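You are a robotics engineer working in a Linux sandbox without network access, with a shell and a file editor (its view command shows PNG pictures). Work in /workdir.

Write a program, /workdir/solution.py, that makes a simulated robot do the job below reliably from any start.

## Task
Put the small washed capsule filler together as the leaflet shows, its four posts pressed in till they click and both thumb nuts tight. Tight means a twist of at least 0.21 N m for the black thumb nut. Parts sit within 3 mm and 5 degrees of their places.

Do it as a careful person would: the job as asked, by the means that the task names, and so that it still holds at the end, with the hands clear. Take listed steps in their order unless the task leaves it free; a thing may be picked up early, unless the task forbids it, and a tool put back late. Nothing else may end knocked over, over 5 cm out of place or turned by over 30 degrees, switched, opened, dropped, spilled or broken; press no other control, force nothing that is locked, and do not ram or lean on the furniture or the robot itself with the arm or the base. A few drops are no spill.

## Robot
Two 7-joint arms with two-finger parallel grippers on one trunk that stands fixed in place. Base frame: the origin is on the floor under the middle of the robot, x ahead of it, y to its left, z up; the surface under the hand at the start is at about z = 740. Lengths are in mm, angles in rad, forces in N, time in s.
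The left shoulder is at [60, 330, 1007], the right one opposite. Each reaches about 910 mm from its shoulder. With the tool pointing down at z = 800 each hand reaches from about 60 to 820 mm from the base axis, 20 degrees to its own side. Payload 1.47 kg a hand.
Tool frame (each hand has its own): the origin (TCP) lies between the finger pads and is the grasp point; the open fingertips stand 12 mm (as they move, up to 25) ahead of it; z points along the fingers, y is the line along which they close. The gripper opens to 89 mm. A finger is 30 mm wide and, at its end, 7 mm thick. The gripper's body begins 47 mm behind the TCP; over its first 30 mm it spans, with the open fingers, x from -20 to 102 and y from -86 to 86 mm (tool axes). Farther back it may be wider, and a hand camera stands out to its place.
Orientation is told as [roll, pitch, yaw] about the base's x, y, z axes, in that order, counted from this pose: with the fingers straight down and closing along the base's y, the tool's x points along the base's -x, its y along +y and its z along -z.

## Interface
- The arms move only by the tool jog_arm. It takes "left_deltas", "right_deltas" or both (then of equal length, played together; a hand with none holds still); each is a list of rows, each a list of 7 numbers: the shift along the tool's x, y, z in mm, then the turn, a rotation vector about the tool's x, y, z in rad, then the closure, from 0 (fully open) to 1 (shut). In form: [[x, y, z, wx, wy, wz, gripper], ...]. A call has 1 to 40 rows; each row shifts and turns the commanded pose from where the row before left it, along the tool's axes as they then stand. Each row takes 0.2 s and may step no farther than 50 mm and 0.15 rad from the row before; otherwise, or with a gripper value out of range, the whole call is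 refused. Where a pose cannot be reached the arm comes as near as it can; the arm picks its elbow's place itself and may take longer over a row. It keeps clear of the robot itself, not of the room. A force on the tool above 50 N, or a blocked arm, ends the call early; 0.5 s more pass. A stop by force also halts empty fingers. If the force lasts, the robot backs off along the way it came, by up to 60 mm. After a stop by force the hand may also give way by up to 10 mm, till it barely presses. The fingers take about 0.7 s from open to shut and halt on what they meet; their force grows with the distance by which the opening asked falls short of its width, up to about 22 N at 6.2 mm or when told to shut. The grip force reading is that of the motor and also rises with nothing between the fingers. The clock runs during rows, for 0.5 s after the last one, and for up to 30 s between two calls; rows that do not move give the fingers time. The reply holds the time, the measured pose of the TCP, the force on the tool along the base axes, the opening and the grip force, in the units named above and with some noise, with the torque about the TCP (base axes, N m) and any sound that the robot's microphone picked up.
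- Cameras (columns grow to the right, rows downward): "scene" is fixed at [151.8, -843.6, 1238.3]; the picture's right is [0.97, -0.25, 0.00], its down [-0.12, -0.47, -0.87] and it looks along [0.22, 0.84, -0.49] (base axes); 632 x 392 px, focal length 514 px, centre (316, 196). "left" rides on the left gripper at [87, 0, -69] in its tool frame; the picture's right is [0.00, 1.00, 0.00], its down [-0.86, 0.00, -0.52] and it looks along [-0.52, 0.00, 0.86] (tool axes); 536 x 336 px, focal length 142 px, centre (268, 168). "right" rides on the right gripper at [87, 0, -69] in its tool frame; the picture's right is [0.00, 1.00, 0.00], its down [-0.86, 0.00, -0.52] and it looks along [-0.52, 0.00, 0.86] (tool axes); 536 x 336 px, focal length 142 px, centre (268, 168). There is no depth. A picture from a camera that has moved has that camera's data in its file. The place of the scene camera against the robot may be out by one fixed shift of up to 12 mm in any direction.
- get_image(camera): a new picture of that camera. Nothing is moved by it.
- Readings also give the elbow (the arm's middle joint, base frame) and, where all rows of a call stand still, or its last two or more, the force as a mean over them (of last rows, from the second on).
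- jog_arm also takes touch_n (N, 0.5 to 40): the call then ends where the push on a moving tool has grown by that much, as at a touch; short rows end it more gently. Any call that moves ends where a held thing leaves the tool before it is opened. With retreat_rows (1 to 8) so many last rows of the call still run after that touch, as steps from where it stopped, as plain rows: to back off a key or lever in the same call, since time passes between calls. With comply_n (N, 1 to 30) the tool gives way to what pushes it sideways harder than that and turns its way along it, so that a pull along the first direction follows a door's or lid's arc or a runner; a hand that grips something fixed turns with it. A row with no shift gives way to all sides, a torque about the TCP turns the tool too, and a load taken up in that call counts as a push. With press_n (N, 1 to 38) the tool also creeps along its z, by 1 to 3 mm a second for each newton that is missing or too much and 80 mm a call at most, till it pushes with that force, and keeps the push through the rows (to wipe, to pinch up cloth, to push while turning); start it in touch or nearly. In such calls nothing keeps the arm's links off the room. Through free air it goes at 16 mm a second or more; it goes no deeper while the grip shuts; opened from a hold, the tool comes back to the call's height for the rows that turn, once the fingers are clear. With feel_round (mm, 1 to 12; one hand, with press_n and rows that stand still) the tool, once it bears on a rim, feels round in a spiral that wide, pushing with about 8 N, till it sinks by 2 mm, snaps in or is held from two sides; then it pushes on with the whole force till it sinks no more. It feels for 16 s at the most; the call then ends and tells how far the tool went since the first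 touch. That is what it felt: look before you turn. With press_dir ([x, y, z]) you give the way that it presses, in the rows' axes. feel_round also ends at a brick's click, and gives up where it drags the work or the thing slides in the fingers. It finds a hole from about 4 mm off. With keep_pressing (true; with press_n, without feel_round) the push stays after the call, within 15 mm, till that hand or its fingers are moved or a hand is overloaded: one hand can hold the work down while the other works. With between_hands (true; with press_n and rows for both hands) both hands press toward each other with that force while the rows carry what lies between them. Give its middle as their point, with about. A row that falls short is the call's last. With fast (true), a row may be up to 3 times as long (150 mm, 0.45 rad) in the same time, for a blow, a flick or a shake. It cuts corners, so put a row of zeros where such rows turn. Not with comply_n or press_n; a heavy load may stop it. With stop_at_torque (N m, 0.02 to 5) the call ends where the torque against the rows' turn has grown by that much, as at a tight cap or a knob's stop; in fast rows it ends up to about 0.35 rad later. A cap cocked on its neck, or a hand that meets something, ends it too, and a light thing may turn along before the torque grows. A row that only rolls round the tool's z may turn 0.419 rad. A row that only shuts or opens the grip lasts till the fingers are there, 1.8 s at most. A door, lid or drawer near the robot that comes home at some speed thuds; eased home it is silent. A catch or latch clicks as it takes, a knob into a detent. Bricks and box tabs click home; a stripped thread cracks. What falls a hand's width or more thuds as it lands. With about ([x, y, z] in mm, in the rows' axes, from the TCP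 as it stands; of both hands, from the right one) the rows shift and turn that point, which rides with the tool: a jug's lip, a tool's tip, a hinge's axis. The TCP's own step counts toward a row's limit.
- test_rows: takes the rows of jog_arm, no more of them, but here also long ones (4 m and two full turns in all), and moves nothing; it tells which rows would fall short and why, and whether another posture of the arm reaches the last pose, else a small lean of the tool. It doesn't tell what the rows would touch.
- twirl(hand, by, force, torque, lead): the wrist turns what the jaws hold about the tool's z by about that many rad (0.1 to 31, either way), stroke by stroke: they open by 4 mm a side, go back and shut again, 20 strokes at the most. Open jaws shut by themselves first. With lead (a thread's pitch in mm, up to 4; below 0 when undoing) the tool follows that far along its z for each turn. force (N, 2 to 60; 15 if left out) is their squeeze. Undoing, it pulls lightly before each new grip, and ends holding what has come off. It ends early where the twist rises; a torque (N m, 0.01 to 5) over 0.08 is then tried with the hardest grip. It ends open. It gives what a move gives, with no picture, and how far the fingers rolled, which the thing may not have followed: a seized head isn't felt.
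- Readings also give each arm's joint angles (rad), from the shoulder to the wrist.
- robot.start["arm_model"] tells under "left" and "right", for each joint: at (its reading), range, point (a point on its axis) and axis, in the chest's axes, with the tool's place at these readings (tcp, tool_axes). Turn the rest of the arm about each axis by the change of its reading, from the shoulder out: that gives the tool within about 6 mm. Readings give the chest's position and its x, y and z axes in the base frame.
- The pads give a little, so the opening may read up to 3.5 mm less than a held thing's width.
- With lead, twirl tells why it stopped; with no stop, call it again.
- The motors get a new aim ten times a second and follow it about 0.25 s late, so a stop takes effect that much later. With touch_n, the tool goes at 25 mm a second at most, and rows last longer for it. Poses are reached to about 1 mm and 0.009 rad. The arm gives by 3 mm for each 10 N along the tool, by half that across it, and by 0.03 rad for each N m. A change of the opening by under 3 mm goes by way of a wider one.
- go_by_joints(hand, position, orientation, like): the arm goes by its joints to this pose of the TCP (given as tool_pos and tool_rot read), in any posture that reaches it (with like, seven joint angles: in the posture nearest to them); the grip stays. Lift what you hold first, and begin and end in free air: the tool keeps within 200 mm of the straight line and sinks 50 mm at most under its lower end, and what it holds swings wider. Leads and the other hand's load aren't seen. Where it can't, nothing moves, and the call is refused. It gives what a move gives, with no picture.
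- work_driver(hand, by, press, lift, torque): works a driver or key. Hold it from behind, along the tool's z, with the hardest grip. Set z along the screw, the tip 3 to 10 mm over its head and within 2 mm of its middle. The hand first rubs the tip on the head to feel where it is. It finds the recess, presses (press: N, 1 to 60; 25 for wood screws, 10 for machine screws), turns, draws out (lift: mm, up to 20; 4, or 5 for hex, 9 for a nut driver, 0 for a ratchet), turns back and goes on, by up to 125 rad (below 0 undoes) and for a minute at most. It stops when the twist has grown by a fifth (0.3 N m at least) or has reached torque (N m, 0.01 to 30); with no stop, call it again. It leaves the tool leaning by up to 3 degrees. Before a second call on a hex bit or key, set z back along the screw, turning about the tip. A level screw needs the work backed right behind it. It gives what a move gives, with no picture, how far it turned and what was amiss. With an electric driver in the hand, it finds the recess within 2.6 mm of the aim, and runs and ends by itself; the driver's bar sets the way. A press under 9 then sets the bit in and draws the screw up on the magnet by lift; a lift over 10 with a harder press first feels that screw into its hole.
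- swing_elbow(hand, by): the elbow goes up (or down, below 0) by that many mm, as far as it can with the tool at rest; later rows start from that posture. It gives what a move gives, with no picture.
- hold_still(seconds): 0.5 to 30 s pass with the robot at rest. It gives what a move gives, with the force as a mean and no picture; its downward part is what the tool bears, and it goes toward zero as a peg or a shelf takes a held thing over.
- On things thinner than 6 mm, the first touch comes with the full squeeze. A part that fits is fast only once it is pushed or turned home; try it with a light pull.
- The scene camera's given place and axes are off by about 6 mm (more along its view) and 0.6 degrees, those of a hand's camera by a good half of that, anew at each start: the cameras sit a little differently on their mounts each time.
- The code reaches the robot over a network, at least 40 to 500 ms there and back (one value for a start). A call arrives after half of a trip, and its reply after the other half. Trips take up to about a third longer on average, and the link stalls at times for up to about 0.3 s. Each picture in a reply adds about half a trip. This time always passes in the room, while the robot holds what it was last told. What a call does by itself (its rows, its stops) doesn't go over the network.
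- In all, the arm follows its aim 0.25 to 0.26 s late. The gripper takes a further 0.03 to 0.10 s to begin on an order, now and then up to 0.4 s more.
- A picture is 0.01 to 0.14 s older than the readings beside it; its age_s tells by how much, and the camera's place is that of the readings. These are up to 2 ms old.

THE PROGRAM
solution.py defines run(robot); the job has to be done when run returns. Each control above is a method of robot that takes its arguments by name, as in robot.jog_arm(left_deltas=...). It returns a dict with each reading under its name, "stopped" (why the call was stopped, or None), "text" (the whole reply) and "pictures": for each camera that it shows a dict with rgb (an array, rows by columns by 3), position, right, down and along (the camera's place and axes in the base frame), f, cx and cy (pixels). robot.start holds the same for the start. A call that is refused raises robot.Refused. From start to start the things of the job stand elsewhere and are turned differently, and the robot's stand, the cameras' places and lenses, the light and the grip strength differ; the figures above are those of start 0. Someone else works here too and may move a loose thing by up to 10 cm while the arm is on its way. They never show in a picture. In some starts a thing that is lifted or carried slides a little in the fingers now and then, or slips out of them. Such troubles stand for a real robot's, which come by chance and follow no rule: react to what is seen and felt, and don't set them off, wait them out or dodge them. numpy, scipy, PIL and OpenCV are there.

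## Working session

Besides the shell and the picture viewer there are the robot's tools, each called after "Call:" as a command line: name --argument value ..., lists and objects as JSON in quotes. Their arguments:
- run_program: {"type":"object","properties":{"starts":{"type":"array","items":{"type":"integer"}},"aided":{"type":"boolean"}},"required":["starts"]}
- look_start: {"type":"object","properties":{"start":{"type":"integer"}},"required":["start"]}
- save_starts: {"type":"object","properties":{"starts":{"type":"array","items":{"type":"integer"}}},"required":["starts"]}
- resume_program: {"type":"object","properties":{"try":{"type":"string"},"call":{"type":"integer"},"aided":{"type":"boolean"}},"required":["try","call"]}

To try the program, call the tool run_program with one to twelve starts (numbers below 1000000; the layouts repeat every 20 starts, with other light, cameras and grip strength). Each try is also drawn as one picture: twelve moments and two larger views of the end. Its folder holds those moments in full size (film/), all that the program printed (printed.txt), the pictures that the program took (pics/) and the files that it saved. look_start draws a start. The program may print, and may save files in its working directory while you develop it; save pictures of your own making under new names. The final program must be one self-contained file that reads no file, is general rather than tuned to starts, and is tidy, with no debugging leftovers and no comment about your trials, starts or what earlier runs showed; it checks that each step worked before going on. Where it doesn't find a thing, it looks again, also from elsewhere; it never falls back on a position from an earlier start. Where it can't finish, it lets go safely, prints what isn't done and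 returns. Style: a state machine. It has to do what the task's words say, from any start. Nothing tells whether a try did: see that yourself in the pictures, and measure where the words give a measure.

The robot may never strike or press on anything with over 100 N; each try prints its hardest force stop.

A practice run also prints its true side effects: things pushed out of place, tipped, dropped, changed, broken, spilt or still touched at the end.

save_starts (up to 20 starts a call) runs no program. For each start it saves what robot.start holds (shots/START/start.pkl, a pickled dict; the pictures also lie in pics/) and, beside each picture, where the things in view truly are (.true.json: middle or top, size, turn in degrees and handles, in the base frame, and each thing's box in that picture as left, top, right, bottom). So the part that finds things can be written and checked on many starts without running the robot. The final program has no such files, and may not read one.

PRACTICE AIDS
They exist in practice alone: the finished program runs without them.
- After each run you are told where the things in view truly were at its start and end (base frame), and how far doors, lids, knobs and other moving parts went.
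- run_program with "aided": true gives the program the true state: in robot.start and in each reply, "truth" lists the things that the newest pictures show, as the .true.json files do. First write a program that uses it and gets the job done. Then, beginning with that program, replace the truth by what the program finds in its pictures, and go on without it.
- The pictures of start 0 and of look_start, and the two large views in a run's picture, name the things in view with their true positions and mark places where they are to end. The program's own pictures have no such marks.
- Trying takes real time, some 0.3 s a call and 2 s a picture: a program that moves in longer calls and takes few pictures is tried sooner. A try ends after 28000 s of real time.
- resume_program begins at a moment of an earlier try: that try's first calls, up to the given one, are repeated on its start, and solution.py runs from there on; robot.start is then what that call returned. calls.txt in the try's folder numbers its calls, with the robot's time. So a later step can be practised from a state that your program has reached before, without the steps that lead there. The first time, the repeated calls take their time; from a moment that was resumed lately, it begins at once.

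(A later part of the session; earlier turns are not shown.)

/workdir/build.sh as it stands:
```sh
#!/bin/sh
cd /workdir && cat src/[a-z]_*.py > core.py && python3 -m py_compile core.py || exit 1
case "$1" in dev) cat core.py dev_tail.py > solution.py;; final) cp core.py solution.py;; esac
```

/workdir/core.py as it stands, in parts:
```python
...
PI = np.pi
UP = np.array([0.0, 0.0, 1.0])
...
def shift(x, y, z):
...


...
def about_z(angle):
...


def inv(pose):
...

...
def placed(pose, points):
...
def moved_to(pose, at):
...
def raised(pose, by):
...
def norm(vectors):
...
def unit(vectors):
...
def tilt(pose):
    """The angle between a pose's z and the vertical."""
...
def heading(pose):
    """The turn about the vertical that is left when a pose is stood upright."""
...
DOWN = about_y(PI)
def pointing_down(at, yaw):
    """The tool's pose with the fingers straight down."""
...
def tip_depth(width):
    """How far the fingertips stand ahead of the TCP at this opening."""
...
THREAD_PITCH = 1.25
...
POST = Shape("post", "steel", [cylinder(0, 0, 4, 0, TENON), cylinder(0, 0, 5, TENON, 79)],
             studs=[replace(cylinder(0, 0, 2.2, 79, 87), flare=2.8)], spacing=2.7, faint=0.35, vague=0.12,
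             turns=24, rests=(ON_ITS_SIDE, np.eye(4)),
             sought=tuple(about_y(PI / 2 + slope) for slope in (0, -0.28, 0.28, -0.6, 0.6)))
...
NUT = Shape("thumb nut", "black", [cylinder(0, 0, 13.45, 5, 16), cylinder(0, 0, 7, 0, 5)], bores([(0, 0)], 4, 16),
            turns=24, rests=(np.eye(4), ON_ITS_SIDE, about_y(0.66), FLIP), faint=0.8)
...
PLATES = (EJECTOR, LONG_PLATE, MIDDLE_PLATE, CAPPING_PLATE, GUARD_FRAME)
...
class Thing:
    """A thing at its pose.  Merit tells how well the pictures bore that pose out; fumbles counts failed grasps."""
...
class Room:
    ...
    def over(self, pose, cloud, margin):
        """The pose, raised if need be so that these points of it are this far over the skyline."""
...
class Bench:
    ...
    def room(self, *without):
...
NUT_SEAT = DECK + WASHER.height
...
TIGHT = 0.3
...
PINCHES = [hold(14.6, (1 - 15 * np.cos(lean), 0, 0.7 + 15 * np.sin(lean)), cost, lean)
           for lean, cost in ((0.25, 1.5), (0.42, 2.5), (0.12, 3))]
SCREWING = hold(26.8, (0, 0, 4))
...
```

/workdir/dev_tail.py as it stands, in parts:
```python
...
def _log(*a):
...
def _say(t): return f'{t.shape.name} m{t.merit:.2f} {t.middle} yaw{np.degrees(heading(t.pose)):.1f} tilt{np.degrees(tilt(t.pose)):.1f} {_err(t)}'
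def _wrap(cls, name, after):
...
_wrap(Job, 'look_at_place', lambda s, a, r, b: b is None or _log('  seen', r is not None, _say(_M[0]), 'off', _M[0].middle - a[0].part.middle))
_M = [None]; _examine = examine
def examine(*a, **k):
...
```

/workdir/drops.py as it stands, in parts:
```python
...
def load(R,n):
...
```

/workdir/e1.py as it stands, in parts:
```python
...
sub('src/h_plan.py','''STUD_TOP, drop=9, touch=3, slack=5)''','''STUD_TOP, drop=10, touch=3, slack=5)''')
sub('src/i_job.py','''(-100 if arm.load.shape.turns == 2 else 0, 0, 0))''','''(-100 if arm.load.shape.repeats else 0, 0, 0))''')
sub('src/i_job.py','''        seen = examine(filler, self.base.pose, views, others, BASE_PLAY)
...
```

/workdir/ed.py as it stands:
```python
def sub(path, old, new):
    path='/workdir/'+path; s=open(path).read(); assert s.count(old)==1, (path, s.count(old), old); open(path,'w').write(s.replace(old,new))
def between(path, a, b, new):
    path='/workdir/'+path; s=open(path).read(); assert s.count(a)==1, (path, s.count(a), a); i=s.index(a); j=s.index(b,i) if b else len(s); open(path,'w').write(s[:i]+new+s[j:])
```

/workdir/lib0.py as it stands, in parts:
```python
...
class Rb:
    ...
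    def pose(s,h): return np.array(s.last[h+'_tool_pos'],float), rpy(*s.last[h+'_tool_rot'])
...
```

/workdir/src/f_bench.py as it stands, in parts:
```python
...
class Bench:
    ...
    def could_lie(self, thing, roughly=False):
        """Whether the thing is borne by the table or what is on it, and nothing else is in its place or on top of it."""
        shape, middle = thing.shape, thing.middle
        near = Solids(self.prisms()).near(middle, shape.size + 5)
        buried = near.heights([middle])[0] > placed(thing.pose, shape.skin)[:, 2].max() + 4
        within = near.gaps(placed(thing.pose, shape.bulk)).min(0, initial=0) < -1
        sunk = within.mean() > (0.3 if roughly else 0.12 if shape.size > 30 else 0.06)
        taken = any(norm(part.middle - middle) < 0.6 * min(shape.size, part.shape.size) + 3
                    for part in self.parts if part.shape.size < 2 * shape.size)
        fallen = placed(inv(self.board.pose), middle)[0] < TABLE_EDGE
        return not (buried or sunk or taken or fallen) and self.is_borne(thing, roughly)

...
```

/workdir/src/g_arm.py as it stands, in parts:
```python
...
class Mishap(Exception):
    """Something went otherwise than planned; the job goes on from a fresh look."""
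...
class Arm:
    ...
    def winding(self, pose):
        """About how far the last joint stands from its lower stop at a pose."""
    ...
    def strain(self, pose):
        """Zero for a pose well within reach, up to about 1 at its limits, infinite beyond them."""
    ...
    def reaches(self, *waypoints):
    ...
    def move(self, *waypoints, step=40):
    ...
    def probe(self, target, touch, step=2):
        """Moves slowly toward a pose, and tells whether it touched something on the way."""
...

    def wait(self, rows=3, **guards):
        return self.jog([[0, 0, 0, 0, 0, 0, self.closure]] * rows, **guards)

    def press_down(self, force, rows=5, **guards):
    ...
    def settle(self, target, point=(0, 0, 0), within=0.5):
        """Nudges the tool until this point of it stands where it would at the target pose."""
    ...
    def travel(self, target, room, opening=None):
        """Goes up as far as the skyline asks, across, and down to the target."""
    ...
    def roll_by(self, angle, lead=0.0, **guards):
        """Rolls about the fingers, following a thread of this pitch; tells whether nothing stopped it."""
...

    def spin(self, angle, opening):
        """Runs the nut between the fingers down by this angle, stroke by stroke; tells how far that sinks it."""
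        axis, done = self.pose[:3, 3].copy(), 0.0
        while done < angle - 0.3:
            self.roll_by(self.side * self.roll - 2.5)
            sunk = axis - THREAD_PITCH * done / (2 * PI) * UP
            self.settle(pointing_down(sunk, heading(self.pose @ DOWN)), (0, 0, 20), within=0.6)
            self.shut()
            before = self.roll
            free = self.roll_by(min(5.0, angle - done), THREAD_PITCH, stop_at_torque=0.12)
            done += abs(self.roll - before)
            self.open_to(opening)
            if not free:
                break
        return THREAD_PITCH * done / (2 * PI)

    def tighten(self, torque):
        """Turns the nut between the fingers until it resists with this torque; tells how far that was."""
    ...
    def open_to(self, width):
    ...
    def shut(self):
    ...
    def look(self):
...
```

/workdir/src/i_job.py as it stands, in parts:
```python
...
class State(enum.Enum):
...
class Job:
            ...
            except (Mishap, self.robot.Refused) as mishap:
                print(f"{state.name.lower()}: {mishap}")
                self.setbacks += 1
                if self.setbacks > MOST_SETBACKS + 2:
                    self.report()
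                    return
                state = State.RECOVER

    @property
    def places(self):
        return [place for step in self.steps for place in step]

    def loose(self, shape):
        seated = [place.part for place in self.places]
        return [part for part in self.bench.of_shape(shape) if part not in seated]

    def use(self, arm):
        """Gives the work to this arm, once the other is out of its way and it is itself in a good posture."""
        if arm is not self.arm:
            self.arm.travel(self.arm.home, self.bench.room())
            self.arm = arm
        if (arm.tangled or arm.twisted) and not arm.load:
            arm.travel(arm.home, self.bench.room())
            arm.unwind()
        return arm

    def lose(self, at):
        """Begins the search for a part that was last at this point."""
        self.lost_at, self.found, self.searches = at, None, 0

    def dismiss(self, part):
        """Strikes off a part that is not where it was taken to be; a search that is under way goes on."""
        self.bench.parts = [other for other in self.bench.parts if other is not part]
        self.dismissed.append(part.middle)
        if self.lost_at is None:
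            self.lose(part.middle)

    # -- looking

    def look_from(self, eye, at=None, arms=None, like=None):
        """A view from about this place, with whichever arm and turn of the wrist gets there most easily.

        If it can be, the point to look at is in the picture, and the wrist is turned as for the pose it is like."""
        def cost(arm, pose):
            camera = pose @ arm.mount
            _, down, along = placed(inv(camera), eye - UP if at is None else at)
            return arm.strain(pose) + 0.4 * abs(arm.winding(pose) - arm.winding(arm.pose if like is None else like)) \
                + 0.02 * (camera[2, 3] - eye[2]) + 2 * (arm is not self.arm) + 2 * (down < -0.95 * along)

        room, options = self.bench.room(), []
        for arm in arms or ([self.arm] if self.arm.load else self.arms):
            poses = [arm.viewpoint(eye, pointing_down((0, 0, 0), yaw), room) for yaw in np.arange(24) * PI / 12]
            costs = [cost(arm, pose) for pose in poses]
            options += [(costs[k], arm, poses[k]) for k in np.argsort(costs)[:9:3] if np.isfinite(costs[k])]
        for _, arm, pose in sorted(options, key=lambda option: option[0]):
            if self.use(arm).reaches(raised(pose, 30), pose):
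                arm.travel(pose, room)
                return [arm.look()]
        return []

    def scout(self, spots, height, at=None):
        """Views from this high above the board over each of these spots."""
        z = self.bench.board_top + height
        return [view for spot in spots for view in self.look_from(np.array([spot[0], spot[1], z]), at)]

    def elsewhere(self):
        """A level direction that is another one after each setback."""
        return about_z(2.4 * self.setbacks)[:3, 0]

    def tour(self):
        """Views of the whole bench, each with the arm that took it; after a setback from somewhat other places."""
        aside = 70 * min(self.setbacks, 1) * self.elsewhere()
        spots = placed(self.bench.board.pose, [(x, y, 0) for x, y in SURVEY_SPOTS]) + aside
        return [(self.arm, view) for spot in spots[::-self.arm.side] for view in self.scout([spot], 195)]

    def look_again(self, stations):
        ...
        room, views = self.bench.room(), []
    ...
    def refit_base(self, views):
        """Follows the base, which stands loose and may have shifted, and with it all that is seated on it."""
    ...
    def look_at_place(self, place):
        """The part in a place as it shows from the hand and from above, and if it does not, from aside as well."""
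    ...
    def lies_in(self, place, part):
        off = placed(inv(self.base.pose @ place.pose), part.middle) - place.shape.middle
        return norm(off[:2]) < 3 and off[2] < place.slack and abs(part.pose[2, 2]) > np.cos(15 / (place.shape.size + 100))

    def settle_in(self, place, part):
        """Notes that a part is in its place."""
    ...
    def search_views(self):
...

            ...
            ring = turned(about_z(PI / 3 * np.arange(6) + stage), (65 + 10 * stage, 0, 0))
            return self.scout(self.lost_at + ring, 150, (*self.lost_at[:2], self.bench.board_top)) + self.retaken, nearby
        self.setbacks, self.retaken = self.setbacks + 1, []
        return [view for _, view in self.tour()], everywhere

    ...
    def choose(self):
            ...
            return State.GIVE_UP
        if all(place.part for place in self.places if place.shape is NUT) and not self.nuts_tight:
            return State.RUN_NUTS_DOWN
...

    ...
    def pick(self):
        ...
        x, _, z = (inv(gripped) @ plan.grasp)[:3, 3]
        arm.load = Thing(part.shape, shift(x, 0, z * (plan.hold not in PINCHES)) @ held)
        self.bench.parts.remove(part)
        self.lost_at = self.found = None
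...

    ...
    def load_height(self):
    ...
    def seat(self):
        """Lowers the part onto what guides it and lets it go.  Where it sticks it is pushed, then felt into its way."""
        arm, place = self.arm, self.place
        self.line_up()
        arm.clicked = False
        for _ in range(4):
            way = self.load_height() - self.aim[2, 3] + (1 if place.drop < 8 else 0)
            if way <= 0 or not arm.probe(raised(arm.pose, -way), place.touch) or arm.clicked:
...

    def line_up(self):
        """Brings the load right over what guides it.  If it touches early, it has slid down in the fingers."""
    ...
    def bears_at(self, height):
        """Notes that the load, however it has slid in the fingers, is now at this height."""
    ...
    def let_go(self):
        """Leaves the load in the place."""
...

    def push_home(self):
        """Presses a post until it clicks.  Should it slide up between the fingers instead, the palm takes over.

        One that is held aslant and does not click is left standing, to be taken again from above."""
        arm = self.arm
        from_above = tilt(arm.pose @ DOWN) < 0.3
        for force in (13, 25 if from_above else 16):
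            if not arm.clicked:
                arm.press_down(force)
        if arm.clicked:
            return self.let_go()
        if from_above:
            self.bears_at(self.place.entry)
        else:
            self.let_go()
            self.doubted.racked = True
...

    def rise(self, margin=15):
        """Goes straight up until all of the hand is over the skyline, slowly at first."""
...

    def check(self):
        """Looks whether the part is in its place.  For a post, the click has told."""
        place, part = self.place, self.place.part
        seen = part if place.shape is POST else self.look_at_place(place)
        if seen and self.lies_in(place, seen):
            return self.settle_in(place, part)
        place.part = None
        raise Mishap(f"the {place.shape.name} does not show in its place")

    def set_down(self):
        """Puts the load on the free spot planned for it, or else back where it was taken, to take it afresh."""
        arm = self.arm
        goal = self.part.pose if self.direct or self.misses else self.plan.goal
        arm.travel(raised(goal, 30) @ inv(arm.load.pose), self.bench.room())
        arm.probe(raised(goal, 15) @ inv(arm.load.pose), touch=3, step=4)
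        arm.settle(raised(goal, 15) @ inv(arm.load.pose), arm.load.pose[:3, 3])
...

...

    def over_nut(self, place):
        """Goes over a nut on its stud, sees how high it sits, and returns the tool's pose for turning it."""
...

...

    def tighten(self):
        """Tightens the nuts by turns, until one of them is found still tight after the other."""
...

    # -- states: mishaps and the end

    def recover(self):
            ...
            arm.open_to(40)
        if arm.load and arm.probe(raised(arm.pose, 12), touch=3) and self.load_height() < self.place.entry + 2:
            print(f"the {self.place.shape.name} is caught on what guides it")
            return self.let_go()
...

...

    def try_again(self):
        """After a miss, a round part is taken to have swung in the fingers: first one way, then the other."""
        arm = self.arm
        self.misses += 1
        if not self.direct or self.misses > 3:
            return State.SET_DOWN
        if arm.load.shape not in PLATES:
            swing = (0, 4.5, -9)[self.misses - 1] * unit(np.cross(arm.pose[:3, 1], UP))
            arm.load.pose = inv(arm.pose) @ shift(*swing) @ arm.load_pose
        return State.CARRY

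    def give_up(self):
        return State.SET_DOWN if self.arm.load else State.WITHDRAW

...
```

```bash
cd /workdir; cat rec.py | head -60; cat > a_.py <<'E'
import pickle,sys
f=open('runs/033_start135/rec.pkl','rb'); n=0
while True:
    try: name,k,r=pickle.load(f)
    except EOFError: break
    if 128<=n<=156:
        t=r.get('truth'); t=t['things'] if isinstance(t,dict) else t
        print(n,name,r.get('right_tool_pos'),[(x['centre'],x['tilt'],x.get('yaw')) for x in t or [] if x['name']=='guide post'])
    n+=1
E
python3 a_.py | cut -c1-260
```

```text
# offline access to recorded runs
import pickle, glob, re, sys, numpy as np, cv2, core
from core import *
from off import draw
from viz import grid
np.set_printoptions(suppress=True,linewidth=200,precision=2)
SH={s.name:s for s in vars(core).values() if isinstance(s,Shape)}
core.Arm.clicked=False; core.Job.doubted=None; core.Job.found=None; core.Job.searches=0; core.Arm.twisted=False
def oldview(path):
    d=pickle.load(open(path,'rb')); v=View(dict(rgb=np.zeros((336,536,3)),f=d['focal'],cx=0,cy=0),d['pose'],[(Prism(*p),q) for p,q in d['blinds']])
    v.image,v.centre,v.path=cv2.imdecode(d['image'],-1).astype(np.float32)/16,d['centre'],path; v.rgb=np.clip(v.image,0,255).astype(np.uint8); return v
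class U(pickle.Unpickler):
    def persistent_load(s,i): return SH[i[1]] if i[0]=='shape' else getattr(core,i[1]) if i[0]=='class' else oldview(i[1]) if i[0]=='view' else None
class Run:
    def __init__(s,name):
        s.dir=glob.glob(f'/workdir/runs/{name}')[0]; s.calls=[]; f=open(s.dir+'/rec.pkl','rb')
        while True:
            try: s.calls.append(pickle.load(f))
            except Exception: break
        s.log=open(s.dir+'/log.txt').read().splitlines()
        m=re.match(r'\[(\d+)',s.log[0]); s.first=int(m.group(1))
        s.jobs=sorted(int(re.findall(r'job_(\d+)',p)[0]) for p in glob.glob(s.dir+'/job_*.pkl'))
    def call(s,n): return s.calls[n-s.first]
    def job(s,n):
        k=max([j for j in s.jobs if j<=n] or [s.jobs[0]]); return U(open(f'{s.dir}/job_{k}.pkl','rb')).load()[0]
    def view(s,n,job=None):
        name,k,r=s.call(n); job=job or s.job(n); c=k['camera']; p=dict(r['pictures'][c]); p['rgb']=cv2.imdecode(p['rgb'],1)
        if c=='scene': return View(p,camera_pose(p))
        arm=job.arms[HANDS.index(c)]; m=n
        while not (c+'_tool_pos' in s.call(m)[2]): m-=1
        arm.note(s.call(m)[2]); v=arm.view(p); v.tool=arm.pose; v.width=arm.width; v.rgb=p['rgb']; t=r.get('truth'); v.truth=t['things'] if isinstance(t,dict) else t
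        return v
    def images(s): return [i+s.first for i,c in enumerate(s.calls) if c[0]=='get_image']
    def lines(s,pat): return [(int(re.match(r'\[(\d+)',l).group(1)),l) for l in s.log if re.search(pat,l) and l.startswith('[')]
def crop(v,p,r=28,s=6,gamma=1):
    u=np.clip(v.project(np.array(p,float)).round().astype(int),0,np.array(v.rgb.shape[1::-1])); im=cv2.copyMakeBorder(v.rgb,r,r,r,r,cv2.BORDER_CONSTANT)
    return 255*(cv2.resize(im[u[1]:u[1]+2*r,u[0]:u[0]+2*r],None,fx=s,fy=s,interpolation=cv2.INTER_CUBIC)/255)**gamma
128 jog_arm [347.3, -194.6, 871.5] [([463.0, 80.0, 802.0], 0, -75.0), ([345.0, -195.0, 795.0], 0, -90.0), ([345.0, -235.0, 795.0], 0, -90.0)]
129 jog_arm [346.2, -195.2, 871.5] [([463.0, 80.0, 802.0], 0, -75.0), ([345.0, -195.0, 795.0], 0, -90.0), ([345.0, -235.0, 795.0], 0, -90.0)]
130 jog_arm [346.2, -195.2, 807.0] [([463.0, 80.0, 802.0], 0, -75.0), ([345.0, -195.0, 795.0], 0, -90.0), ([345.0, -235.0, 795.0], 0, -90.0)]
131 jog_arm [346.5, -195.1, 807.1] [([463.0, 80.0, 802.0], 0, -75.0), ([346.0, -194.0, 796.0], 1, -90.0), ([345.0, -235.0, 795.0], 0, -90.0)]
132 jog_arm [345.8, -195.8, 834.6] [([463.0, 80.0, 802.0], 0, -75.0), ([345.0, -195.0, 807.0], 0, -94.0), ([345.0, -235.0, 795.0], 0, -90.0)]
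133 jog_arm [426.3, 81.4, 880.1] [([463.0, 80.0, 802.0], 0, -75.0), ([429.0, 81.0, 839.0], 3, -63.0), ([345.0, -235.0, 795.0], 0, -90.0)]
134 get_image None [([463.0, 80.0, 802.0], 0, -75.0), ([429.0, 80.0, 839.0], 3, -63.0), ([345.0, -235.0, 795.0], 0, -90.0), ([345.0, -275.0, 795.0], 0, -90.0)]
135 jog_arm [429.4, 80.9, 855.1] [([463.0, 80.0, 802.0], 0, -75.0), ([431.0, 80.0, 814.0], 2, -63.0), ([345.0, -235.0, 795.0], 0, -90.0), ([345.0, -275.0, 795.0], 0, -90.0)]
136 jog_arm [428.4, 80.5, 855.0] [([463.0, 80.0, 802.0], 0, -75.0), ([430.0, 79.0, 814.0], 2, -63.0), ([345.0, -235.0, 795.0], 0, -90.0), ([345.0, -275.0, 795.0], 0, -90.0)]
137 jog_arm [427.3, 80.2, 859.4] [([463.0, 80.0, 802.0], 0, -75.0), ([429.0, 79.0, 818.0], 3, -63.0), ([345.0, -235.0, 795.0], 0, -90.0), ([345.0, -275.0, 795.0], 0, -90.0)]
138 jog_arm [428.2, 80.6, 859.3] [([463.0, 80.0, 802.0], 0, -75.0), ([430.0, 79.0, 818.0], 3, -63.0), ([345.0, -235.0, 795.0], 0, -90.0), ([345.0, -275.0, 795.0], 0, -90.0)]
139 jog_arm [427.4, 80.1, 858.9] [([463.0, 80.0, 802.0], 0, -75.0), ([429.0, 79.0, 817.0], 2, -63.0), ([345.0, -235.0, 795.0], 0, -90.0), ([345.0, -275.0, 795.0], 0, -90.0)]
140 jog_arm [426.8, 80.3, 855.2] [([463.0, 80.0, 802.0], 0, -75.0), ([429.0, 79.0, 813.0], 2, -63.0), ([345.0, -235.0, 795.0], 0, -90.0), ([345.0, -275.0, 795.0], 0, -90.0)]
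141 jog_arm [427.8, 81.1, 854.8] [([463.0, 80.0, 802.0], 0, -75.0), ([430.0, 80.0, 813.0], 2, -63.0), ([345.0, -235.0, 795.0], 0, -90.0), ([345.0, -275.0, 795.0], 0, -90.0)]
142 jog_arm [427.6, 81.2, 854.8] [([463.0, 80.0, 802.0], 0, -75.0), ([430.0, 80.0, 813.0], 2, -63.0), ([345.0, -235.0, 795.0], 0, -90.0), ([345.0, -275.0, 795.0], 0, -90.0)]
143 jog_arm [427.4, 80.4, 855.0] [([463.0, 80.0, 802.0], 0, -75.0), ([430.0, 80.0, 813.0], 2, -63.0), ([345.0, -235.0, 795.0], 0, -90.0), ([345.0, -275.0, 795.0], 0, -90.0)]
144 jog_arm [427.8, 79.8, 855.8] [([463.0, 80.0, 802.0], 0, -75.0), ([430.0, 79.0, 814.0], 2, -63.0), ([345.0, -235.0, 795.0], 0, -90.0), ([345.0, -275.0, 795.0], 0, -90.0)]
145 jog_arm [427.3, 80.7, 855.4] [([463.0, 80.0, 802.0], 0, -75.0), ([429.0, 80.0, 814.0], 2, -63.0), ([345.0, -235.0, 795.0], 0, -90.0), ([345.0, -275.0, 795.0], 0, -90.0)]
146 jog_arm [427.2, 80.9, 856.5] [([463.0, 80.0, 802.0], 0, -75.0), ([429.0, 80.0, 815.0], 2, -63.0), ([345.0, -235.0, 795.0], 0, -90.0), ([345.0, -275.0, 795.0], 0, -90.0)]
147 jog_arm [427.6, 81.0, 853.6] [([463.0, 80.0, 802.0], 0, -75.0), ([430.0, 80.0, 813.0], 4, -61.0), ([345.0, -235.0, 795.0], 0, -90.0), ([345.0, -275.0, 795.0], 0, -90.0)]
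148 jog_arm [427.4, 80.7, 853.7] [([463.0, 80.0, 802.0], 0, -75.0), ([429.0, 79.0, 814.0], 4, -61.0), ([345.0, -235.0, 795.0], 0, -90.0), ([345.0, -275.0, 795.0], 0, -90.0)]
149 jog_arm [426.7, 80.4, 853.4] [([463.0, 80.0, 802.0], 0, -75.0), ([368.0, 62.0, 769.0], 109, -102.0), ([345.0, -235.0, 795.0], 0, -90.0), ([345.0, -275.0, 795.0], 0, -90.0)]
150 jog_arm [425.2, 79.3, 894.7] [([463.0, 80.0, 802.0], 0, -75.0), ([368.0, 62.0, 769.0], 109, -102.0), ([345.0, -235.0, 795.0], 0, -90.0), ([345.0, -275.0, 795.0], 0, -90.0)]
151 jog_arm [426.6, 79.9, 901.9] [([463.0, 80.0, 802.0], 0, -75.0), ([368.0, 62.0, 769.0], 109, -102.0), ([345.0, -235.0, 795.0], 0, -90.0), ([345.0, -275.0, 795.0], 0, -90.0)]
152 test_rows None [([463.0, 80.0, 802.0], 0, -75.0), ([368.0, 62.0, 769.0], 109, -102.0), ([345.0, -235.0, 795.0], 0, -90.0), ([345.0, -275.0, 795.0], 0, -90.0)]
153 test_rows None [([463.0, 80.0, 802.0], 0, -75.0), ([368.0, 62.0, 769.0], 109, -102.0), ([345.0, -235.0, 795.0], 0, -90.0), ([345.0, -275.0, 795.0], 0, -90.0)]
154 jog_arm [369.3, -317.9, 880.6] [([463.0, 80.0, 802.0], 0, -75.0), ([368.0, 62.0, 769.0], 109, -102.0), ([345.0, -235.0, 795.0], 0, -90.0), ([345.0, -275.0, 795.0], 0, -90.0)]
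155 jog_arm [369.4, -320.4, 865.3] [([463.0, 80.0, 802.0], 0, -75.0), ([368.0, 62.0, 769.0], 109, -102.0), ([345.0, -235.0, 795.0], 0, -90.0), ([345.0, -275.0, 795.0], 0, -90.0)]
156 get_image None [([463.0, 80.0, 802.0], 0, -75.0), ([368.0, 62.0, 769.0], 109, -102.0), ([345.0, -235.0, 795.0], 0, -90.0)]
```

```bash
cd /workdir; cp -r src /tmp/src_bak_0930; cat > a_.py <<'E'
from ed import *
J='src/i_job.py'; G='src/g_arm.py'
between(J,'    def push_home(self):','    def rise(self','''    def push_home(self):
        """Presses a post until it clicks.  Should it slide up between the fingers instead, the palm takes over.

        One that is held aslant and does not click is left standing, to be taken again from above."""
        arm = self.arm
        from_above = tilt(arm.pose @ DOWN) < 0.3
        for force in (13, 25 if from_above else 16):
            if not arm.clicked:
                arm.press_down(force)
        if arm.clicked or not from_above:
            return self.let_go()
        self.bears_at(self.place.entry)
        raise Mishap("the post does not click in")

''')
between(J,'    def check(self):','    def set_down(self','''    def check(self):
        """Looks whether the part is in its place.  For a post, the click tells."""
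        place, part = self.place, self.place.part
        if place.shape is POST:
            if self.arm.clicked:
                return self.settle_in(place, part)
            part.racked, place.part, self.doubted = True, None, None
            raise Mishap("the post has not clicked in")
        seen = self.look_at_place(place)
        if seen and self.lies_in(place, seen):
            return self.settle_in(place, part)
        place.part = None
        raise Mishap(f"the {place.shape.name} does not show in its place")

''')
sub(J,'''        self.line_up()
        arm.clicked = False
''','''        arm.clicked = False
        self.line_up()
''')
sub(J,'''        arm.load = Thing(part.shape, shift(x, 0, z * (plan.hold not in PINCHES)) @ held)
''','''        arm.load, arm.clicked = Thing(part.shape, shift(x, 0, z * (plan.hold not in PINCHES)) @ held), False
''')
between(J,'    def over_nut(self','    # -- states: mishaps','''    @property
    def nuts(self):
        return [place for place in self.places if place.shape is NUT]

    def over_nut(self, nut):
        """Goes over a nut on its stud and sees where the base stands; returns the hold for turning the nut."""
        grips = [(arm, nut.pose @ about_z(yaw) @ SCREWING.grip) for arm in self.arms for yaw in np.arange(24) * PI / 12]
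        grips.sort(key=lambda entry: entry[0].strain(entry[1]) + 0.2 * (entry[0] is not self.arm)
                   + 0.1 * abs(entry[0].winding(entry[1]) - PI))
        grip = next((grip for arm, grip in grips[::6] if self.use(arm).reaches(raised(grip, 80), grip)), None)
        if grip is None:
            raise Mishap("a thumb nut is out of reach")
        way = replace(SCREWING, grip=inv(nut.pose) @ grip)
        self.arm.travel(raised(grip, 60), self.bench.room(), SCREWING.width + 12)
        self.refit_base([self.arm.look()] + self.look_from(nut.middle + 135 * UP, arms=[self.arm], like=grip))
        return way

    def feel_nut(self, place, way):
        """Feels for a nut's top with the shut fingers; returns how far the nut is above its seat."""
        arm, nut = self.arm, place.part
        on_top = moved_to(nut.pose @ way.grip, placed(nut.pose, (0, 0, NUT.height + tip_depth(0))))
        arm.travel(raised(on_top, 9), self.bench.room(), 0)
        arm.settle(raised(on_top, 9), within=1.5)
        if not arm.probe(raised(on_top, -9), touch=2, step=1.5):
            place.part = None
            raise Mishap("a thumb nut is not on its stud")
        arm.press_down(3, rows=3)
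        nut.pose = raised(nut.pose, arm.pose[2, 3] - on_top[2, 3])
        arm.move(raised(arm.pose, 12), step=6)
        return (inv(self.base.pose) @ nut.pose)[2, 3] - NUT_SEAT

    def take_nut(self, nut, way):
        grip = nut.pose @ way.grip
        self.arm.travel(raised(grip, 22), self.bench.room(), way.width + 10)
        self.arm.settle(raised(grip, 22), within=1.0)
        if self.arm.probe(grip, touch=4, step=3):
            raise Mishap("the fingers met something above a thumb nut")
        self.arm.settle(grip)

    def run_nuts_down(self):
        """Both nuts go nearly down first: one alone would lever the long plate up at its other end."""
        for place in self.nuts:
            for spins_left in (2, 1, 0):
                way = self.over_nut(place.part)
                gap = self.feel_nut(place, way)
                if 0 < gap < 1.6 or not spins_left:
                    break
                self.take_nut(place.part, way)
                sunk = self.arm.spin(2 * PI * (gap - 0.8) / THREAD_PITCH, way.width + 10)
                place.part.pose = raised(place.part.pose, -sunk)
                self.rise()
            if not -0.8 < gap < 2.5:
                raise Mishap("a thumb nut does not run down")
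        return State.TIGHTEN

    def tighten(self):
        """Tightens the nuts by turns, until one of them is found still tight after the other."""
        for count, place in enumerate(self.nuts[::-1] * 3):
            self.take_nut(place.part, self.over_nut(place.part))
            turned_by = self.arm.tighten(TIGHT)
            place.part.pose = self.base.pose @ moved_to(place.pose, (*place.pose[:2, 3], NUT_SEAT))
            self.rise()
            if count >= 2 and turned_by < 0.8:
                print("thumb nuts tight")
                self.nuts_tight, self.setbacks = True, 0
                return State.CHOOSE
        raise Mishap("the thumb nuts do not stay tight")

''')
sub(J,"if all(place.part for place in self.places if place.shape is NUT) and not self.nuts_tight:","if all(place.part for place in self.nuts) and not self.nuts_tight:")
sub(J,'''        if arm.load and arm.probe(raised(arm.pose, 12), touch=3) and self.load_height() < self.place.entry + 2:
''','''        if arm.load and arm.is_held_down() and self.load_height() < self.place.entry + 2:
''')
between(J,'    def try_again(self):','    def give_up(self','''    def try_again(self):
        """After a miss, a round part is taken to have swung in the fingers: one way, the other, then farther."""
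        arm, shape = self.arm, self.arm.load.shape
        self.misses += 1
        if not self.direct or self.misses > (5 if shape is POST else 3):
            return State.SET_DOWN
        if shape not in PLATES:
            swing = 4.2 * (self.misses - 1) * (-1) ** self.misses * unit(np.cross(arm.pose[:3, 1], UP))
            arm.load.pose = inv(arm.pose) @ shift(*swing) @ arm.load_pose
        return State.CARRY

''')
sub(G,'''    def wait(self, rows=3, **guards):
''','''    def is_held_down(self):
        """Draws the hand up a little, and tells whether that is resisted.  A first stop may just be the end of a push."""
        above = raised(self.pose, 12)
        return all(self.probe(above, touch=3) for _ in range(3))

    def wait(self, rows=3, **guards):
''')
between(G,'    def spin(self','    def tighten(self','''    def spin(self, angle, opening):
        """Runs the nut between the fingers down (or up) by this angle, stroke by stroke; tells how far that sinks it."""
        axis, way, done = self.pose[:3, 3].copy(), np.sign(angle), 0.0
        while abs(angle - done) > 0.3:
            self.roll_by(self.side * self.roll - 2.5 * way)
            sunk = axis - THREAD_PITCH * done / (2 * PI) * UP
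            self.settle(pointing_down(sunk, heading(self.pose @ DOWN)), (0, 0, 20), within=0.6)
            self.shut()
            before = self.roll
            free = self.roll_by(np.clip(angle - done, -5, 5), THREAD_PITCH, stop_at_torque=0.12 if way > 0 else 0.4)
            done += way * abs(self.roll - before)
            self.open_to(opening)
            if not free or way * (angle - done) < 0:
                break
        return THREAD_PITCH * done / (2 * PI)

''')
E
python3 a_.py; cat >> dev_tail.py <<'E'
E
python3 - <<'E'
import sys; sys.path.insert(0,'/workdir')
from ed import *
sub('/workdir/dev_tail.py',"_M = [None]; _examine","_wrap(Job, 'feel_nut', lambda s, a, r, b: b is None or _log('  gap', round(r, 2), _say(a[0].part)))\n_M = [None]; _examine")
E
./build.sh dev; awk 'length>120{print FILENAME": "FNR": "length}' src/*.py; ls runs/033_start136/job_6*; ls runs/033_start135/job_1*; tail -3 runs/033_start136/calls.txt; grep -n "^608\|^ *608" runs/033_start136/calls.txt
```

```text
src/f_bench.py: 234: 121
src/g_arm.py: 113: 122
src/g_arm.py: 183: 121
src/i_job.py: 196: 122
src/i_job.py: 285: 121
runs/033_start136/job_608.pkl
runs/033_start135/job_105.pkl
runs/033_start135/job_118.pkl
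runs/033_start135/job_125.pkl
runs/033_start135/job_132.pkl
runs/033_start135/job_151.pkl
runs/033_start135/job_159.pkl
runs/033_start135/job_164.pkl
runs/033_start135/job_179.pkl
runs/033_start135/job_186.pkl
runs/033_start135/job_191.pkl
1570 2177.8 s jog_arm
1571 2178.7 s jog_arm
1572 2185.4 s jog_arm
608:608 989.3 s get_imageTraceback (most recent call last):
  File "<stdin>", line 3, in <module>
  File "/workdir/ed.py", line 2, in sub
    path='/workdir/'+path; s=open(path).read(); assert s.count(old)==1, (path, s.count(old), old); open(path,'w').write(s.replace(old,new))
                             ~~~~^^^^^^
FileNotFoundError: [Errno 2] No such file or directory: '/workdir//workdir/dev_tail.py'
```

```bash
cd /workdir; cat > a_.py <<'E'
from ed import *
sub('dev_tail.py',"_M = [None]; _examine","_wrap(Job, 'feel_nut', lambda s, a, r, b: b is None or _log('  gap', round(r, 2), _say(a[0].part)))\n_M = [None]; _examine")
sub('src/f_bench.py','"""Whether the thing is borne by the table or what is on it, and nothing else is in its place or on top of it."""','"""Whether the thing is borne by the table or what is on it, with nothing else in its place or on top."""')
sub('src/g_arm.py','"""Draws the hand up a little, and tells whether that is resisted.  A first stop may just be the end of a push."""','"""Draws the hand up a little, and tells whether that is resisted.  A first stop may be the end of a push."""')
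sub('src/g_arm.py','"""Runs the nut between the fingers down (or up) by this angle, stroke by stroke; tells how far that sinks it."""','"""Runs the nut between the fingers down or up by this angle, stroke by stroke; tells how far it sinks."""')
sub('src/i_job.py','''        return norm(off[:2]) < 3 and off[2] < place.slack and abs(part.pose[2, 2]) > np.cos(15 / (place.shape.size + 100))
''','''        level = abs(part.pose[2, 2]) > np.cos(15 / (place.shape.size + 100))
        return level and norm(off[:2]) < 3 and off[2] < place.slack
''')
sub('src/i_job.py','''            return self.scout(self.lost_at + ring, 150, (*self.lost_at[:2], self.bench.board_top)) + self.retaken, nearby
''','''            spot = np.append(self.lost_at[:2], self.bench.board_top)
            return self.scout(spot + ring, 150, spot) + self.retaken, nearby
''')
E
python3 a_.py; ./build.sh dev; awk 'length>120{print FILENAME": "FNR": "length}' src/*.py; echo /workdir/runs/033_start136/job_608.pkl > resume.txt
```

```text
(no output)
```

Call:
resume_program --try "033_start136" --call 608 --aided true

```text
start 136: the program ran to its end; ended at 1595 s after 381 calls; force stops 0; side effects: none; picture: runs/034_start136/film.png
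truly, at the start (base frame, mm): coil spring middle [356.0, 73.0, 762.0], turned -7.0 degrees; coil spring middle [415.0, -286.0, 762.0], turned -127.0 degrees; coil spring middle [489.0, -326.0, 762.0], turned 28.0 degrees; coil spring middle [226.0, -167.0, 762.0], turned -23.0 degrees; ejector plate middle [480.0, 185.0, 772.0], turned -90.0 degrees; long hole plate middle [285.0, -40.0, 770.0], turned -90.0 degrees; small middle plate middle [275.0, 185.0, 768.0], turned -90.0 degrees; small capping plate middle [377.0, 185.0, 769.0], turned -90.0 degrees; small guard frame middle [318.0, -466.0, 746.0], turned -148.0 degrees; steel washer middle [447.0, -205.0, 761.0], turned -90.0 degrees; steel washer middle [447.0, -245.0, 761.0], turned -90.0 degrees; small blue tamper middle [579.0, -294.0, 765.0], turned -169.0 degrees; white scraper card middle [525.0, -40.0, 779.0], turned -90.0 degrees; guide post middle [345.0, -205.0, 795.0], turned -90.0 degrees; guide post middle [345.0, -245.0, 795.0], turned -90.0 degrees; guide post middle [345.0, -285.0, 795.0], turned -90.0 degrees
truly, at the end (base frame, mm): ejector plate middle [444.0, -40.0, 778.0], turned -90.0 degrees; long hole plate middle [445.0, -39.0, 801.0], turned -90.0 degrees; small middle plate middle [445.0, -39.0, 811.0], turned -91.0 degrees; small capping plate middle [445.0, -40.0, 820.0], turned -91.0 degrees; small guard frame middle [445.0, -40.0, 831.0], turned -90.0 degrees; small blue tamper middle [444.0, -38.0, 835.0], turned -91.0 degrees; white scraper card middle [398.0, -40.0, 797.0], turned -90.0 degrees; guide post middle [463.0, 30.0, 802.0], turned -61.0 degrees; guide post middle [427.0, 31.0, 802.0], turned -45.0 degrees; black thumb nut middle [446.0, 72.0, 816.0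], turned -18.0 degrees; divider middle [565.0, -650.0, 774.0], turned 0.0 degrees; slotted block middle [565.0, -650.0, 750.0], turned 0.0 degrees
5 placed, 1595s; thumb nuts tight; the filler is together
```

```bash
cd /workdir; ./L 034_start136 608 790 | grep -v "jog l [0-9]* \[" | cut -c1-170 | head -80; grep -i "nut\|thumb" runs/034_start136/printed.txt | tail
```

```text
[608 0s] CHOOSE thumb nut rss142/153
[608 0s] RUN_NUTS_DOWN thumb nut 
[614 994s] base [445.61 -39.56 752.] -0.29 moved 0.6 m1.34
[617 1000s] jog l 12 {'touch_n': 2} [445.7 -151.9 856.1] [-0.01 0. 2.35] F [0.7 0.8 0.4] M 0.0 w 0.2 {'stopped': 'row 7 (left hand): TOUCH
[618 1001s] jog l 3 {'press_n': 3} [445.6 -152. 856.1] [-0.01 0. 2.35] F [-0.6 0.8 3.4] M 0.0 w 0.2 
[619 1002s] gap 7.54 thumb nut m0.00 [445.03 -151.56 823.84] yaw-0.3 tilt0.0 
[621 1005s] jog l 8 {'touch_n': 4} [444.6 -151.7 844.] [0. -0. 2.35] F [0.8 -0.9 0.3] M 0.0 w 36.8 
[634 1020s] jog l 15 {'stop_at_torque': 0.12} [444.9 -152. 843.6] [-0. -0. -0.4] F [2.4 -1.4 0.7] M 0.02 w 25.7 
[638 1030s] jog l 15 {'stop_at_torque': 0.12} [444.2 -152.1 842.9] [0. -0. -0.63] F [-0.3 2.7 0.9] M 0.0 w 26.2 
[644 1041s] jog l 15 {'stop_at_torque': 0.12} [443.6 -152.1 841.9] [0. 0. -0.65] F [-2.4 -0.5 0.] M -0.03 w 27.6 
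[648 1051s] jog l 15 {'stop_at_torque': 0.12} [443.4 -152. 841.3] [0. 0. -0.65] F [-3. -0.6 1.9] M 0.02 w 27.6 
[653 1061s] jog l 15 {'stop_at_torque': 0.12} [444.1 -151.9 839.9] [0. 0. -0.64] F [-3.4 0.5 -0.6] M 0.02 w 26.1 
[657 1071s] jog l 15 {'stop_at_torque': 0.12} [444.3 -152.4 838.3] [0. 0. -0.63] F [0.1 -2.8 0.7] M 0.0 w 27.5 
[665 1084s] jog l 15 {'stop_at_torque': 0.12} [443.8 -151.8 837.6] [0. 0. -0.64] F [-2.8 -2. 0.2] M 0.02 w 27.3 
[671 1093s] jog l 5 {'stop_at_torque': 0.12} [444.2 -151.8 837.2] [0. 0. 2.75] F [-0.4 -2. 0.2] M 0.03 w 26.1 
[680 1100s] base [445.76 -40.07 752.] -0.58 moved 0.5 m1.36
[683 1107s] jog l 12 {'touch_n': 2} [444.4 -152.6 848.8] [-0. 0. 2.35] F [0.4 -0.5 0.3] M -0.05 w 0.0 {'stopped': 'row 8 (left hand): TOUCH
[684 1108s] jog l 3 {'press_n': 3} [444.2 -152.7 848.8] [-0. 0. 2.35] F [-0.7 0.2 4.6] M -0.01 w 0.0 
[685 1110s] gap 0.24 thumb nut m0.00 [444.63 -152.06 816.54] yaw-0.6 tilt0.0 
[691 1113s] base [444.75 -40.03 752.] -0.59 moved 1.0 m1.47
[694 1120s] jog l 13 {'touch_n': 2} [447. 72.1 856.2] [-0.01 0. 2.61] F [0.4 0.1 0.9] M 0.0 w 0.0 {'stopped': 'row 7 (left hand): TOUCH
[695 1121s] jog l 3 {'press_n': 3} [447.6 72. 856.2] [-0.01 0. 2.61] F [-2.2 1.2 4.6] M -0.04 w 0.0 
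[696 1122s] gap 7.64 thumb nut m0.00 [445.9 71.96 823.94] yaw-0.6 tilt0.0 
[699 1126s] jog l 8 {'touch_n': 4} [446.6 71.3 844.5] [0. -0. 2.61] F [-0.4 -0.2 -0.1] M -0.01 w 36.8 
[709 1139s] jog l 15 {'stop_at_torque': 0.12} [446. 71.9 843.6] [0. -0. 0.] F [-2. 2.6 0.] M 0.02 w 27.6 
[713 1148s] jog l 15 {'stop_at_torque': 0.12} [445.8 71.9 842.4] [0.01 0. -0.06] F [-2.8 2.6 0.1] M -0.03 w 27.5 
[718 1159s] jog l 15 {'stop_at_torque': 0.12} [445.9 72.2 841.6] [-0. 0. -0.06] F [-2. -2.5 0.2] M 0.04 w 25.7 
[722 1168s] jog l 15 {'stop_at_torque': 0.12} [444.9 72.2 840.9] [0. 0.01 -0.05] F [-3. -1.9 1.4] M 0.01 w 27.5 
[730 1181s] jog l 15 {'stop_at_torque': 0.12} [445.4 72.3 838.9] [0. 0. -0.06] F [0.9 -1.9 1.1] M 0.04 w 27.2 
[735 1191s] jog l 15 {'stop_at_torque': 0.12} [446.8 72. 839.1] [0. -0. -0.05] F [2.5 -0.7 -0.5] M -0.02 w 26.1 
[740 1202s] jog l 15 {'stop_at_torque': 0.12} [446. 72.1 837.5] [0. 0. -0.02] F [3.3 -0.1 -0.3] M 0.05 w 27.4 
[749 1211s] base [444.86 -39.52 752.] -0.66 moved 0.5 m1.45
[753 1219s] jog l 13 {'touch_n': 2} [446.7 71.7 849.4] [-0. 0. 2.61] F [-0.2 0.1 0.3] M 0.01 w 0.1 {'stopped': 'row 9 (left hand): TOUCH
[754 1220s] jog l 3 {'press_n': 3} [446.7 71.7 849.3] [-0. 0. 2.61] F [-0.8 0.9 4.2] M 0.03 w 0.1 
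[755 1221s] gap 0.74 thumb nut m0.00 [446.14 72.47 817.04] yaw-0.7 tilt0.0 
[755 1221s] TIGHTEN thumb nut 
[761 1224s] base [444.84 -39.62 752.] -0.68 moved 0.1 m1.46
[765 1232s] jog l 8 {'touch_n': 4} [446. 71.3 837.8] [-0. 0. 2.6] F [0.5 -0.3 0.4] M -0.02 w 37.1 
[768 1251s] twi l 1 {'hand': 'left', 'by': 12, 'torque': 0.3, 'lead': 1.25} [445.8 72.1 837.9] [0.01 0. -0.68] F [-0.5 0.4 -0.3] M 0.01 w 41.2 {'stopped': 'the twist at t
[776 1260s] base [444.98 -39.07 752.] -0.55 moved 0.6 m1.35
[780 1268s] jog l 8 {'touch_n': 4} [443.7 -151.1 837.3] [0. 0. 2.35] F [-0.2 0.7 0.] M 0.05 w 36.4 
[781 1286s] twi l 1 {'hand': 'left', 'by': 12, 'torque': 0.3, 'lead': 1.25} [444.6 -151.2 838.2] [0. 0. 0.49] F [0. -0.4 0.2] M 0.01 w 41.9 {'stopped': 'the twist at the 
[789 1294s] base [444.77 -39.51 752.] -0.57 moved 0.5 m1.47
5 placed, 1595s; thumb nuts tight; the filler is together
```

```bash
cd /workdir; grep "twi " runs/034_start136/log.txt | sed 's/.*stopped//' ; cat > a_.py <<'E'
import pickle,sys
f=open('runs/034_start136/rec.pkl','rb'); n=608; last=None
while True:
    try: name,k,r=pickle.load(f)
    except EOFError: break
    if n<=810:
        t=r.get('truth'); t=t['things'] if isinstance(t,dict) else t
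        s=[(x['name'][-6:],x['centre'][1:],x['tilt']) for x in t or [] if x['name'] in('black thumb nut','long hole plate')]
        z=[(a,round(b[0]/100),b[1],c) for a,b,c in s]
        if z!=last: print(n,name,z)
        last=z
    n+=1
E
python3 a_.py | cut -c1-200
```

```text
': 'the twist at the wrist rose to the torque asked for', 'fingers rolled': '3.107', 'strokes': '3'}
': 'the twist at the wrist rose to the torque asked for', 'fingers rolled': '2.705', 'strokes': '3'}
': 'the twist at the wrist rose to the torque asked for', 'fingers rolled': '0.017', 'strokes': '2'}
608 start [(' plate', 0, 801.0, 0)]
```

```bash
cd /workdir; cat > a_.py <<'E'
import pickle,sys
f=open('runs/034_start136/rec.pkl','rb'); n=608; last=None
while True:
    try: name,k,r=pickle.load(f)
    except EOFError: break
    if n in (608,614,680,749,761,776,789) or n>985:
        t=r.get('truth'); t=t['things'] if isinstance(t,dict) else t
        print(n,name,[(x['name'][-6:],x['centre']) for x in t or []][-9:])
    n+=1
E
python3 a_.py | cut -c1-400; ls runs/034_start136 | grep -v "view_\|job_"
```

```text
608 start [(' plate', [377.0, 185.0, 769.0]), (' frame', [318.0, -466.0, 746.0]), ('washer', [445.0, -152.0, 808.0]), ('washer', [446.0, 72.0, 808.0]), ('tamper', [580.0, -294.0, 765.0]), ('r card', [525.0, -40.0, 779.0]), ('e post', [463.0, -110.0, 802.0]), ('e post', [427.0, -110.0, 802.0]), ('e post', [464.0, 30.0, 802.0])]
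614 get_image [(' plate', [377.0, 185.0, 769.0]), (' frame', [318.0, -466.0, 746.0]), ('washer', [445.0, -152.0, 808.0]), ('washer', [446.0, 72.0, 808.0]), ('tamper', [580.0, -294.0, 765.0]), ('r card', [525.0, -40.0, 779.0]), ('e post', [463.0, -110.0, 802.0]), ('e post', [427.0, -110.0, 802.0]), ('e post', [464.0, 30.0, 802.0])]
680 get_image [(' plate', [377.0, 185.0, 769.0]), (' frame', [318.0, -466.0, 746.0]), ('washer', [444.0, -152.0, 808.0]), ('washer', [446.0, 72.0, 808.0]), ('tamper', [580.0, -294.0, 765.0]), ('r card', [525.0, -40.0, 779.0]), ('e post', [462.0, -110.0, 802.0]), ('e post', [426.0, -110.0, 802.0]), ('e post', [464.0, 30.0, 802.0])]
749 get_image [(' plate', [377.0, 185.0, 769.0]), (' frame', [318.0, -466.0, 746.0]), ('washer', [444.0, -151.0, 808.0]), ('washer', [446.0, 72.0, 808.0]), ('tamper', [580.0, -294.0, 765.0]), ('r card', [525.0, -40.0, 779.0]), ('e post', [462.0, -110.0, 802.0]), ('e post', [426.0, -110.0, 802.0]), ('e post', [464.0, 30.0, 802.0])]
761 get_image [(' plate', [377.0, 185.0, 769.0]), (' frame', [318.0, -466.0, 746.0]), ('washer', [444.0, -151.0, 808.0]), ('washer', [446.0, 72.0, 808.0]), ('tamper', [580.0, -294.0, 765.0]), ('r card', [525.0, -40.0, 779.0]), ('e post', [462.0, -110.0, 802.0]), ('e post', [426.0, -110.0, 802.0]), ('e post', [464.0, 30.0, 802.0])]
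776 get_image [(' plate', [377.0, 185.0, 769.0]), (' frame', [318.0, -466.0, 746.0]), ('washer', [444.0, -151.0, 808.0]), ('washer', [446.0, 72.0, 808.0]), ('tamper', [580.0, -294.0, 765.0]), ('r card', [525.0, -40.0, 779.0]), ('e post', [462.0, -110.0, 802.0]), ('e post', [426.0, -109.0, 802.0]), ('e post', [463.0, 30.0, 802.0])]
789 get_image [(' plate', [377.0, 185.0, 769.0]), (' frame', [318.0, -466.0, 746.0]), ('washer', [444.0, -151.0, 807.0]), ('washer', [446.0, 72.0, 808.0]), ('tamper', [580.0, -294.0, 765.0]), ('r card', [525.0, -40.0, 779.0]), ('e post', [462.0, -110.0, 802.0]), ('e post', [426.0, -109.0, 802.0]), ('e post', [463.0, 30.0, 802.0])]
986 test_rows [(' plate', [445.0, -40.0, 820.0]), (' frame', [445.0, -40.0, 831.0]), ('tamper', [444.0, -38.0, 835.0]), ('r card', [398.0, -40.0, 797.0]), ('e post', [462.0, -110.0, 802.0]), ('e post', [426.0, -109.0, 802.0]), ('e post', [463.0, 30.0, 802.0]), ('e post', [427.0, 31.0, 802.0]), ('mb nut', [446.0, 72.0, 816.0])]
987 jog_arm [(' plate', [445.0, -40.0, 820.0]), (' frame', [445.0, -40.0, 831.0]), ('tamper', [444.0, -38.0, 835.0]), ('r card', [398.0, -40.0, 797.0]), ('e post', [462.0, -110.0, 802.0]), ('e post', [426.0, -109.0, 802.0]), ('e post', [463.0, 30.0, 802.0]), ('e post', [427.0, 31.0, 802.0]), ('mb nut', [446.0, 72.0, 816.0])]
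988 get_image [(' plate', [445.0, -40.0, 820.0]), (' frame', [445.0, -40.0, 831.0]), ('tamper', [444.0, -38.0, 835.0]), ('r card', [398.0, -40.0, 797.0]), ('e post', [462.0, -110.0, 802.0]), ('e post', [426.0, -109.0, 802.0]), ('e post', [463.0, 30.0, 802.0]), ('e post', [427.0, 31.0, 802.0]), ('mb nut', [446.0, 72.0, 816.0])]
989 jog_arm [(' plate', [445.0, -40.0, 820.0]), (' frame', [445.0, -40.0, 831.0]), ('tamper', [444.0, -38.0, 835.0]), ('r card', [398.0, -40.0, 797.0]), ('e post', [462.0, -110.0, 802.0]), ('e post', [426.0, -109.0, 802.0]), ('e post', [463.0, 30.0, 802.0]), ('e post', [427.0, 31.0, 802.0]), ('mb nut', [446.0, 72.0, 816.0])]
calls.txt
film
film.png
log.txt
pics
printed.txt
rec.pkl
solution.py
```

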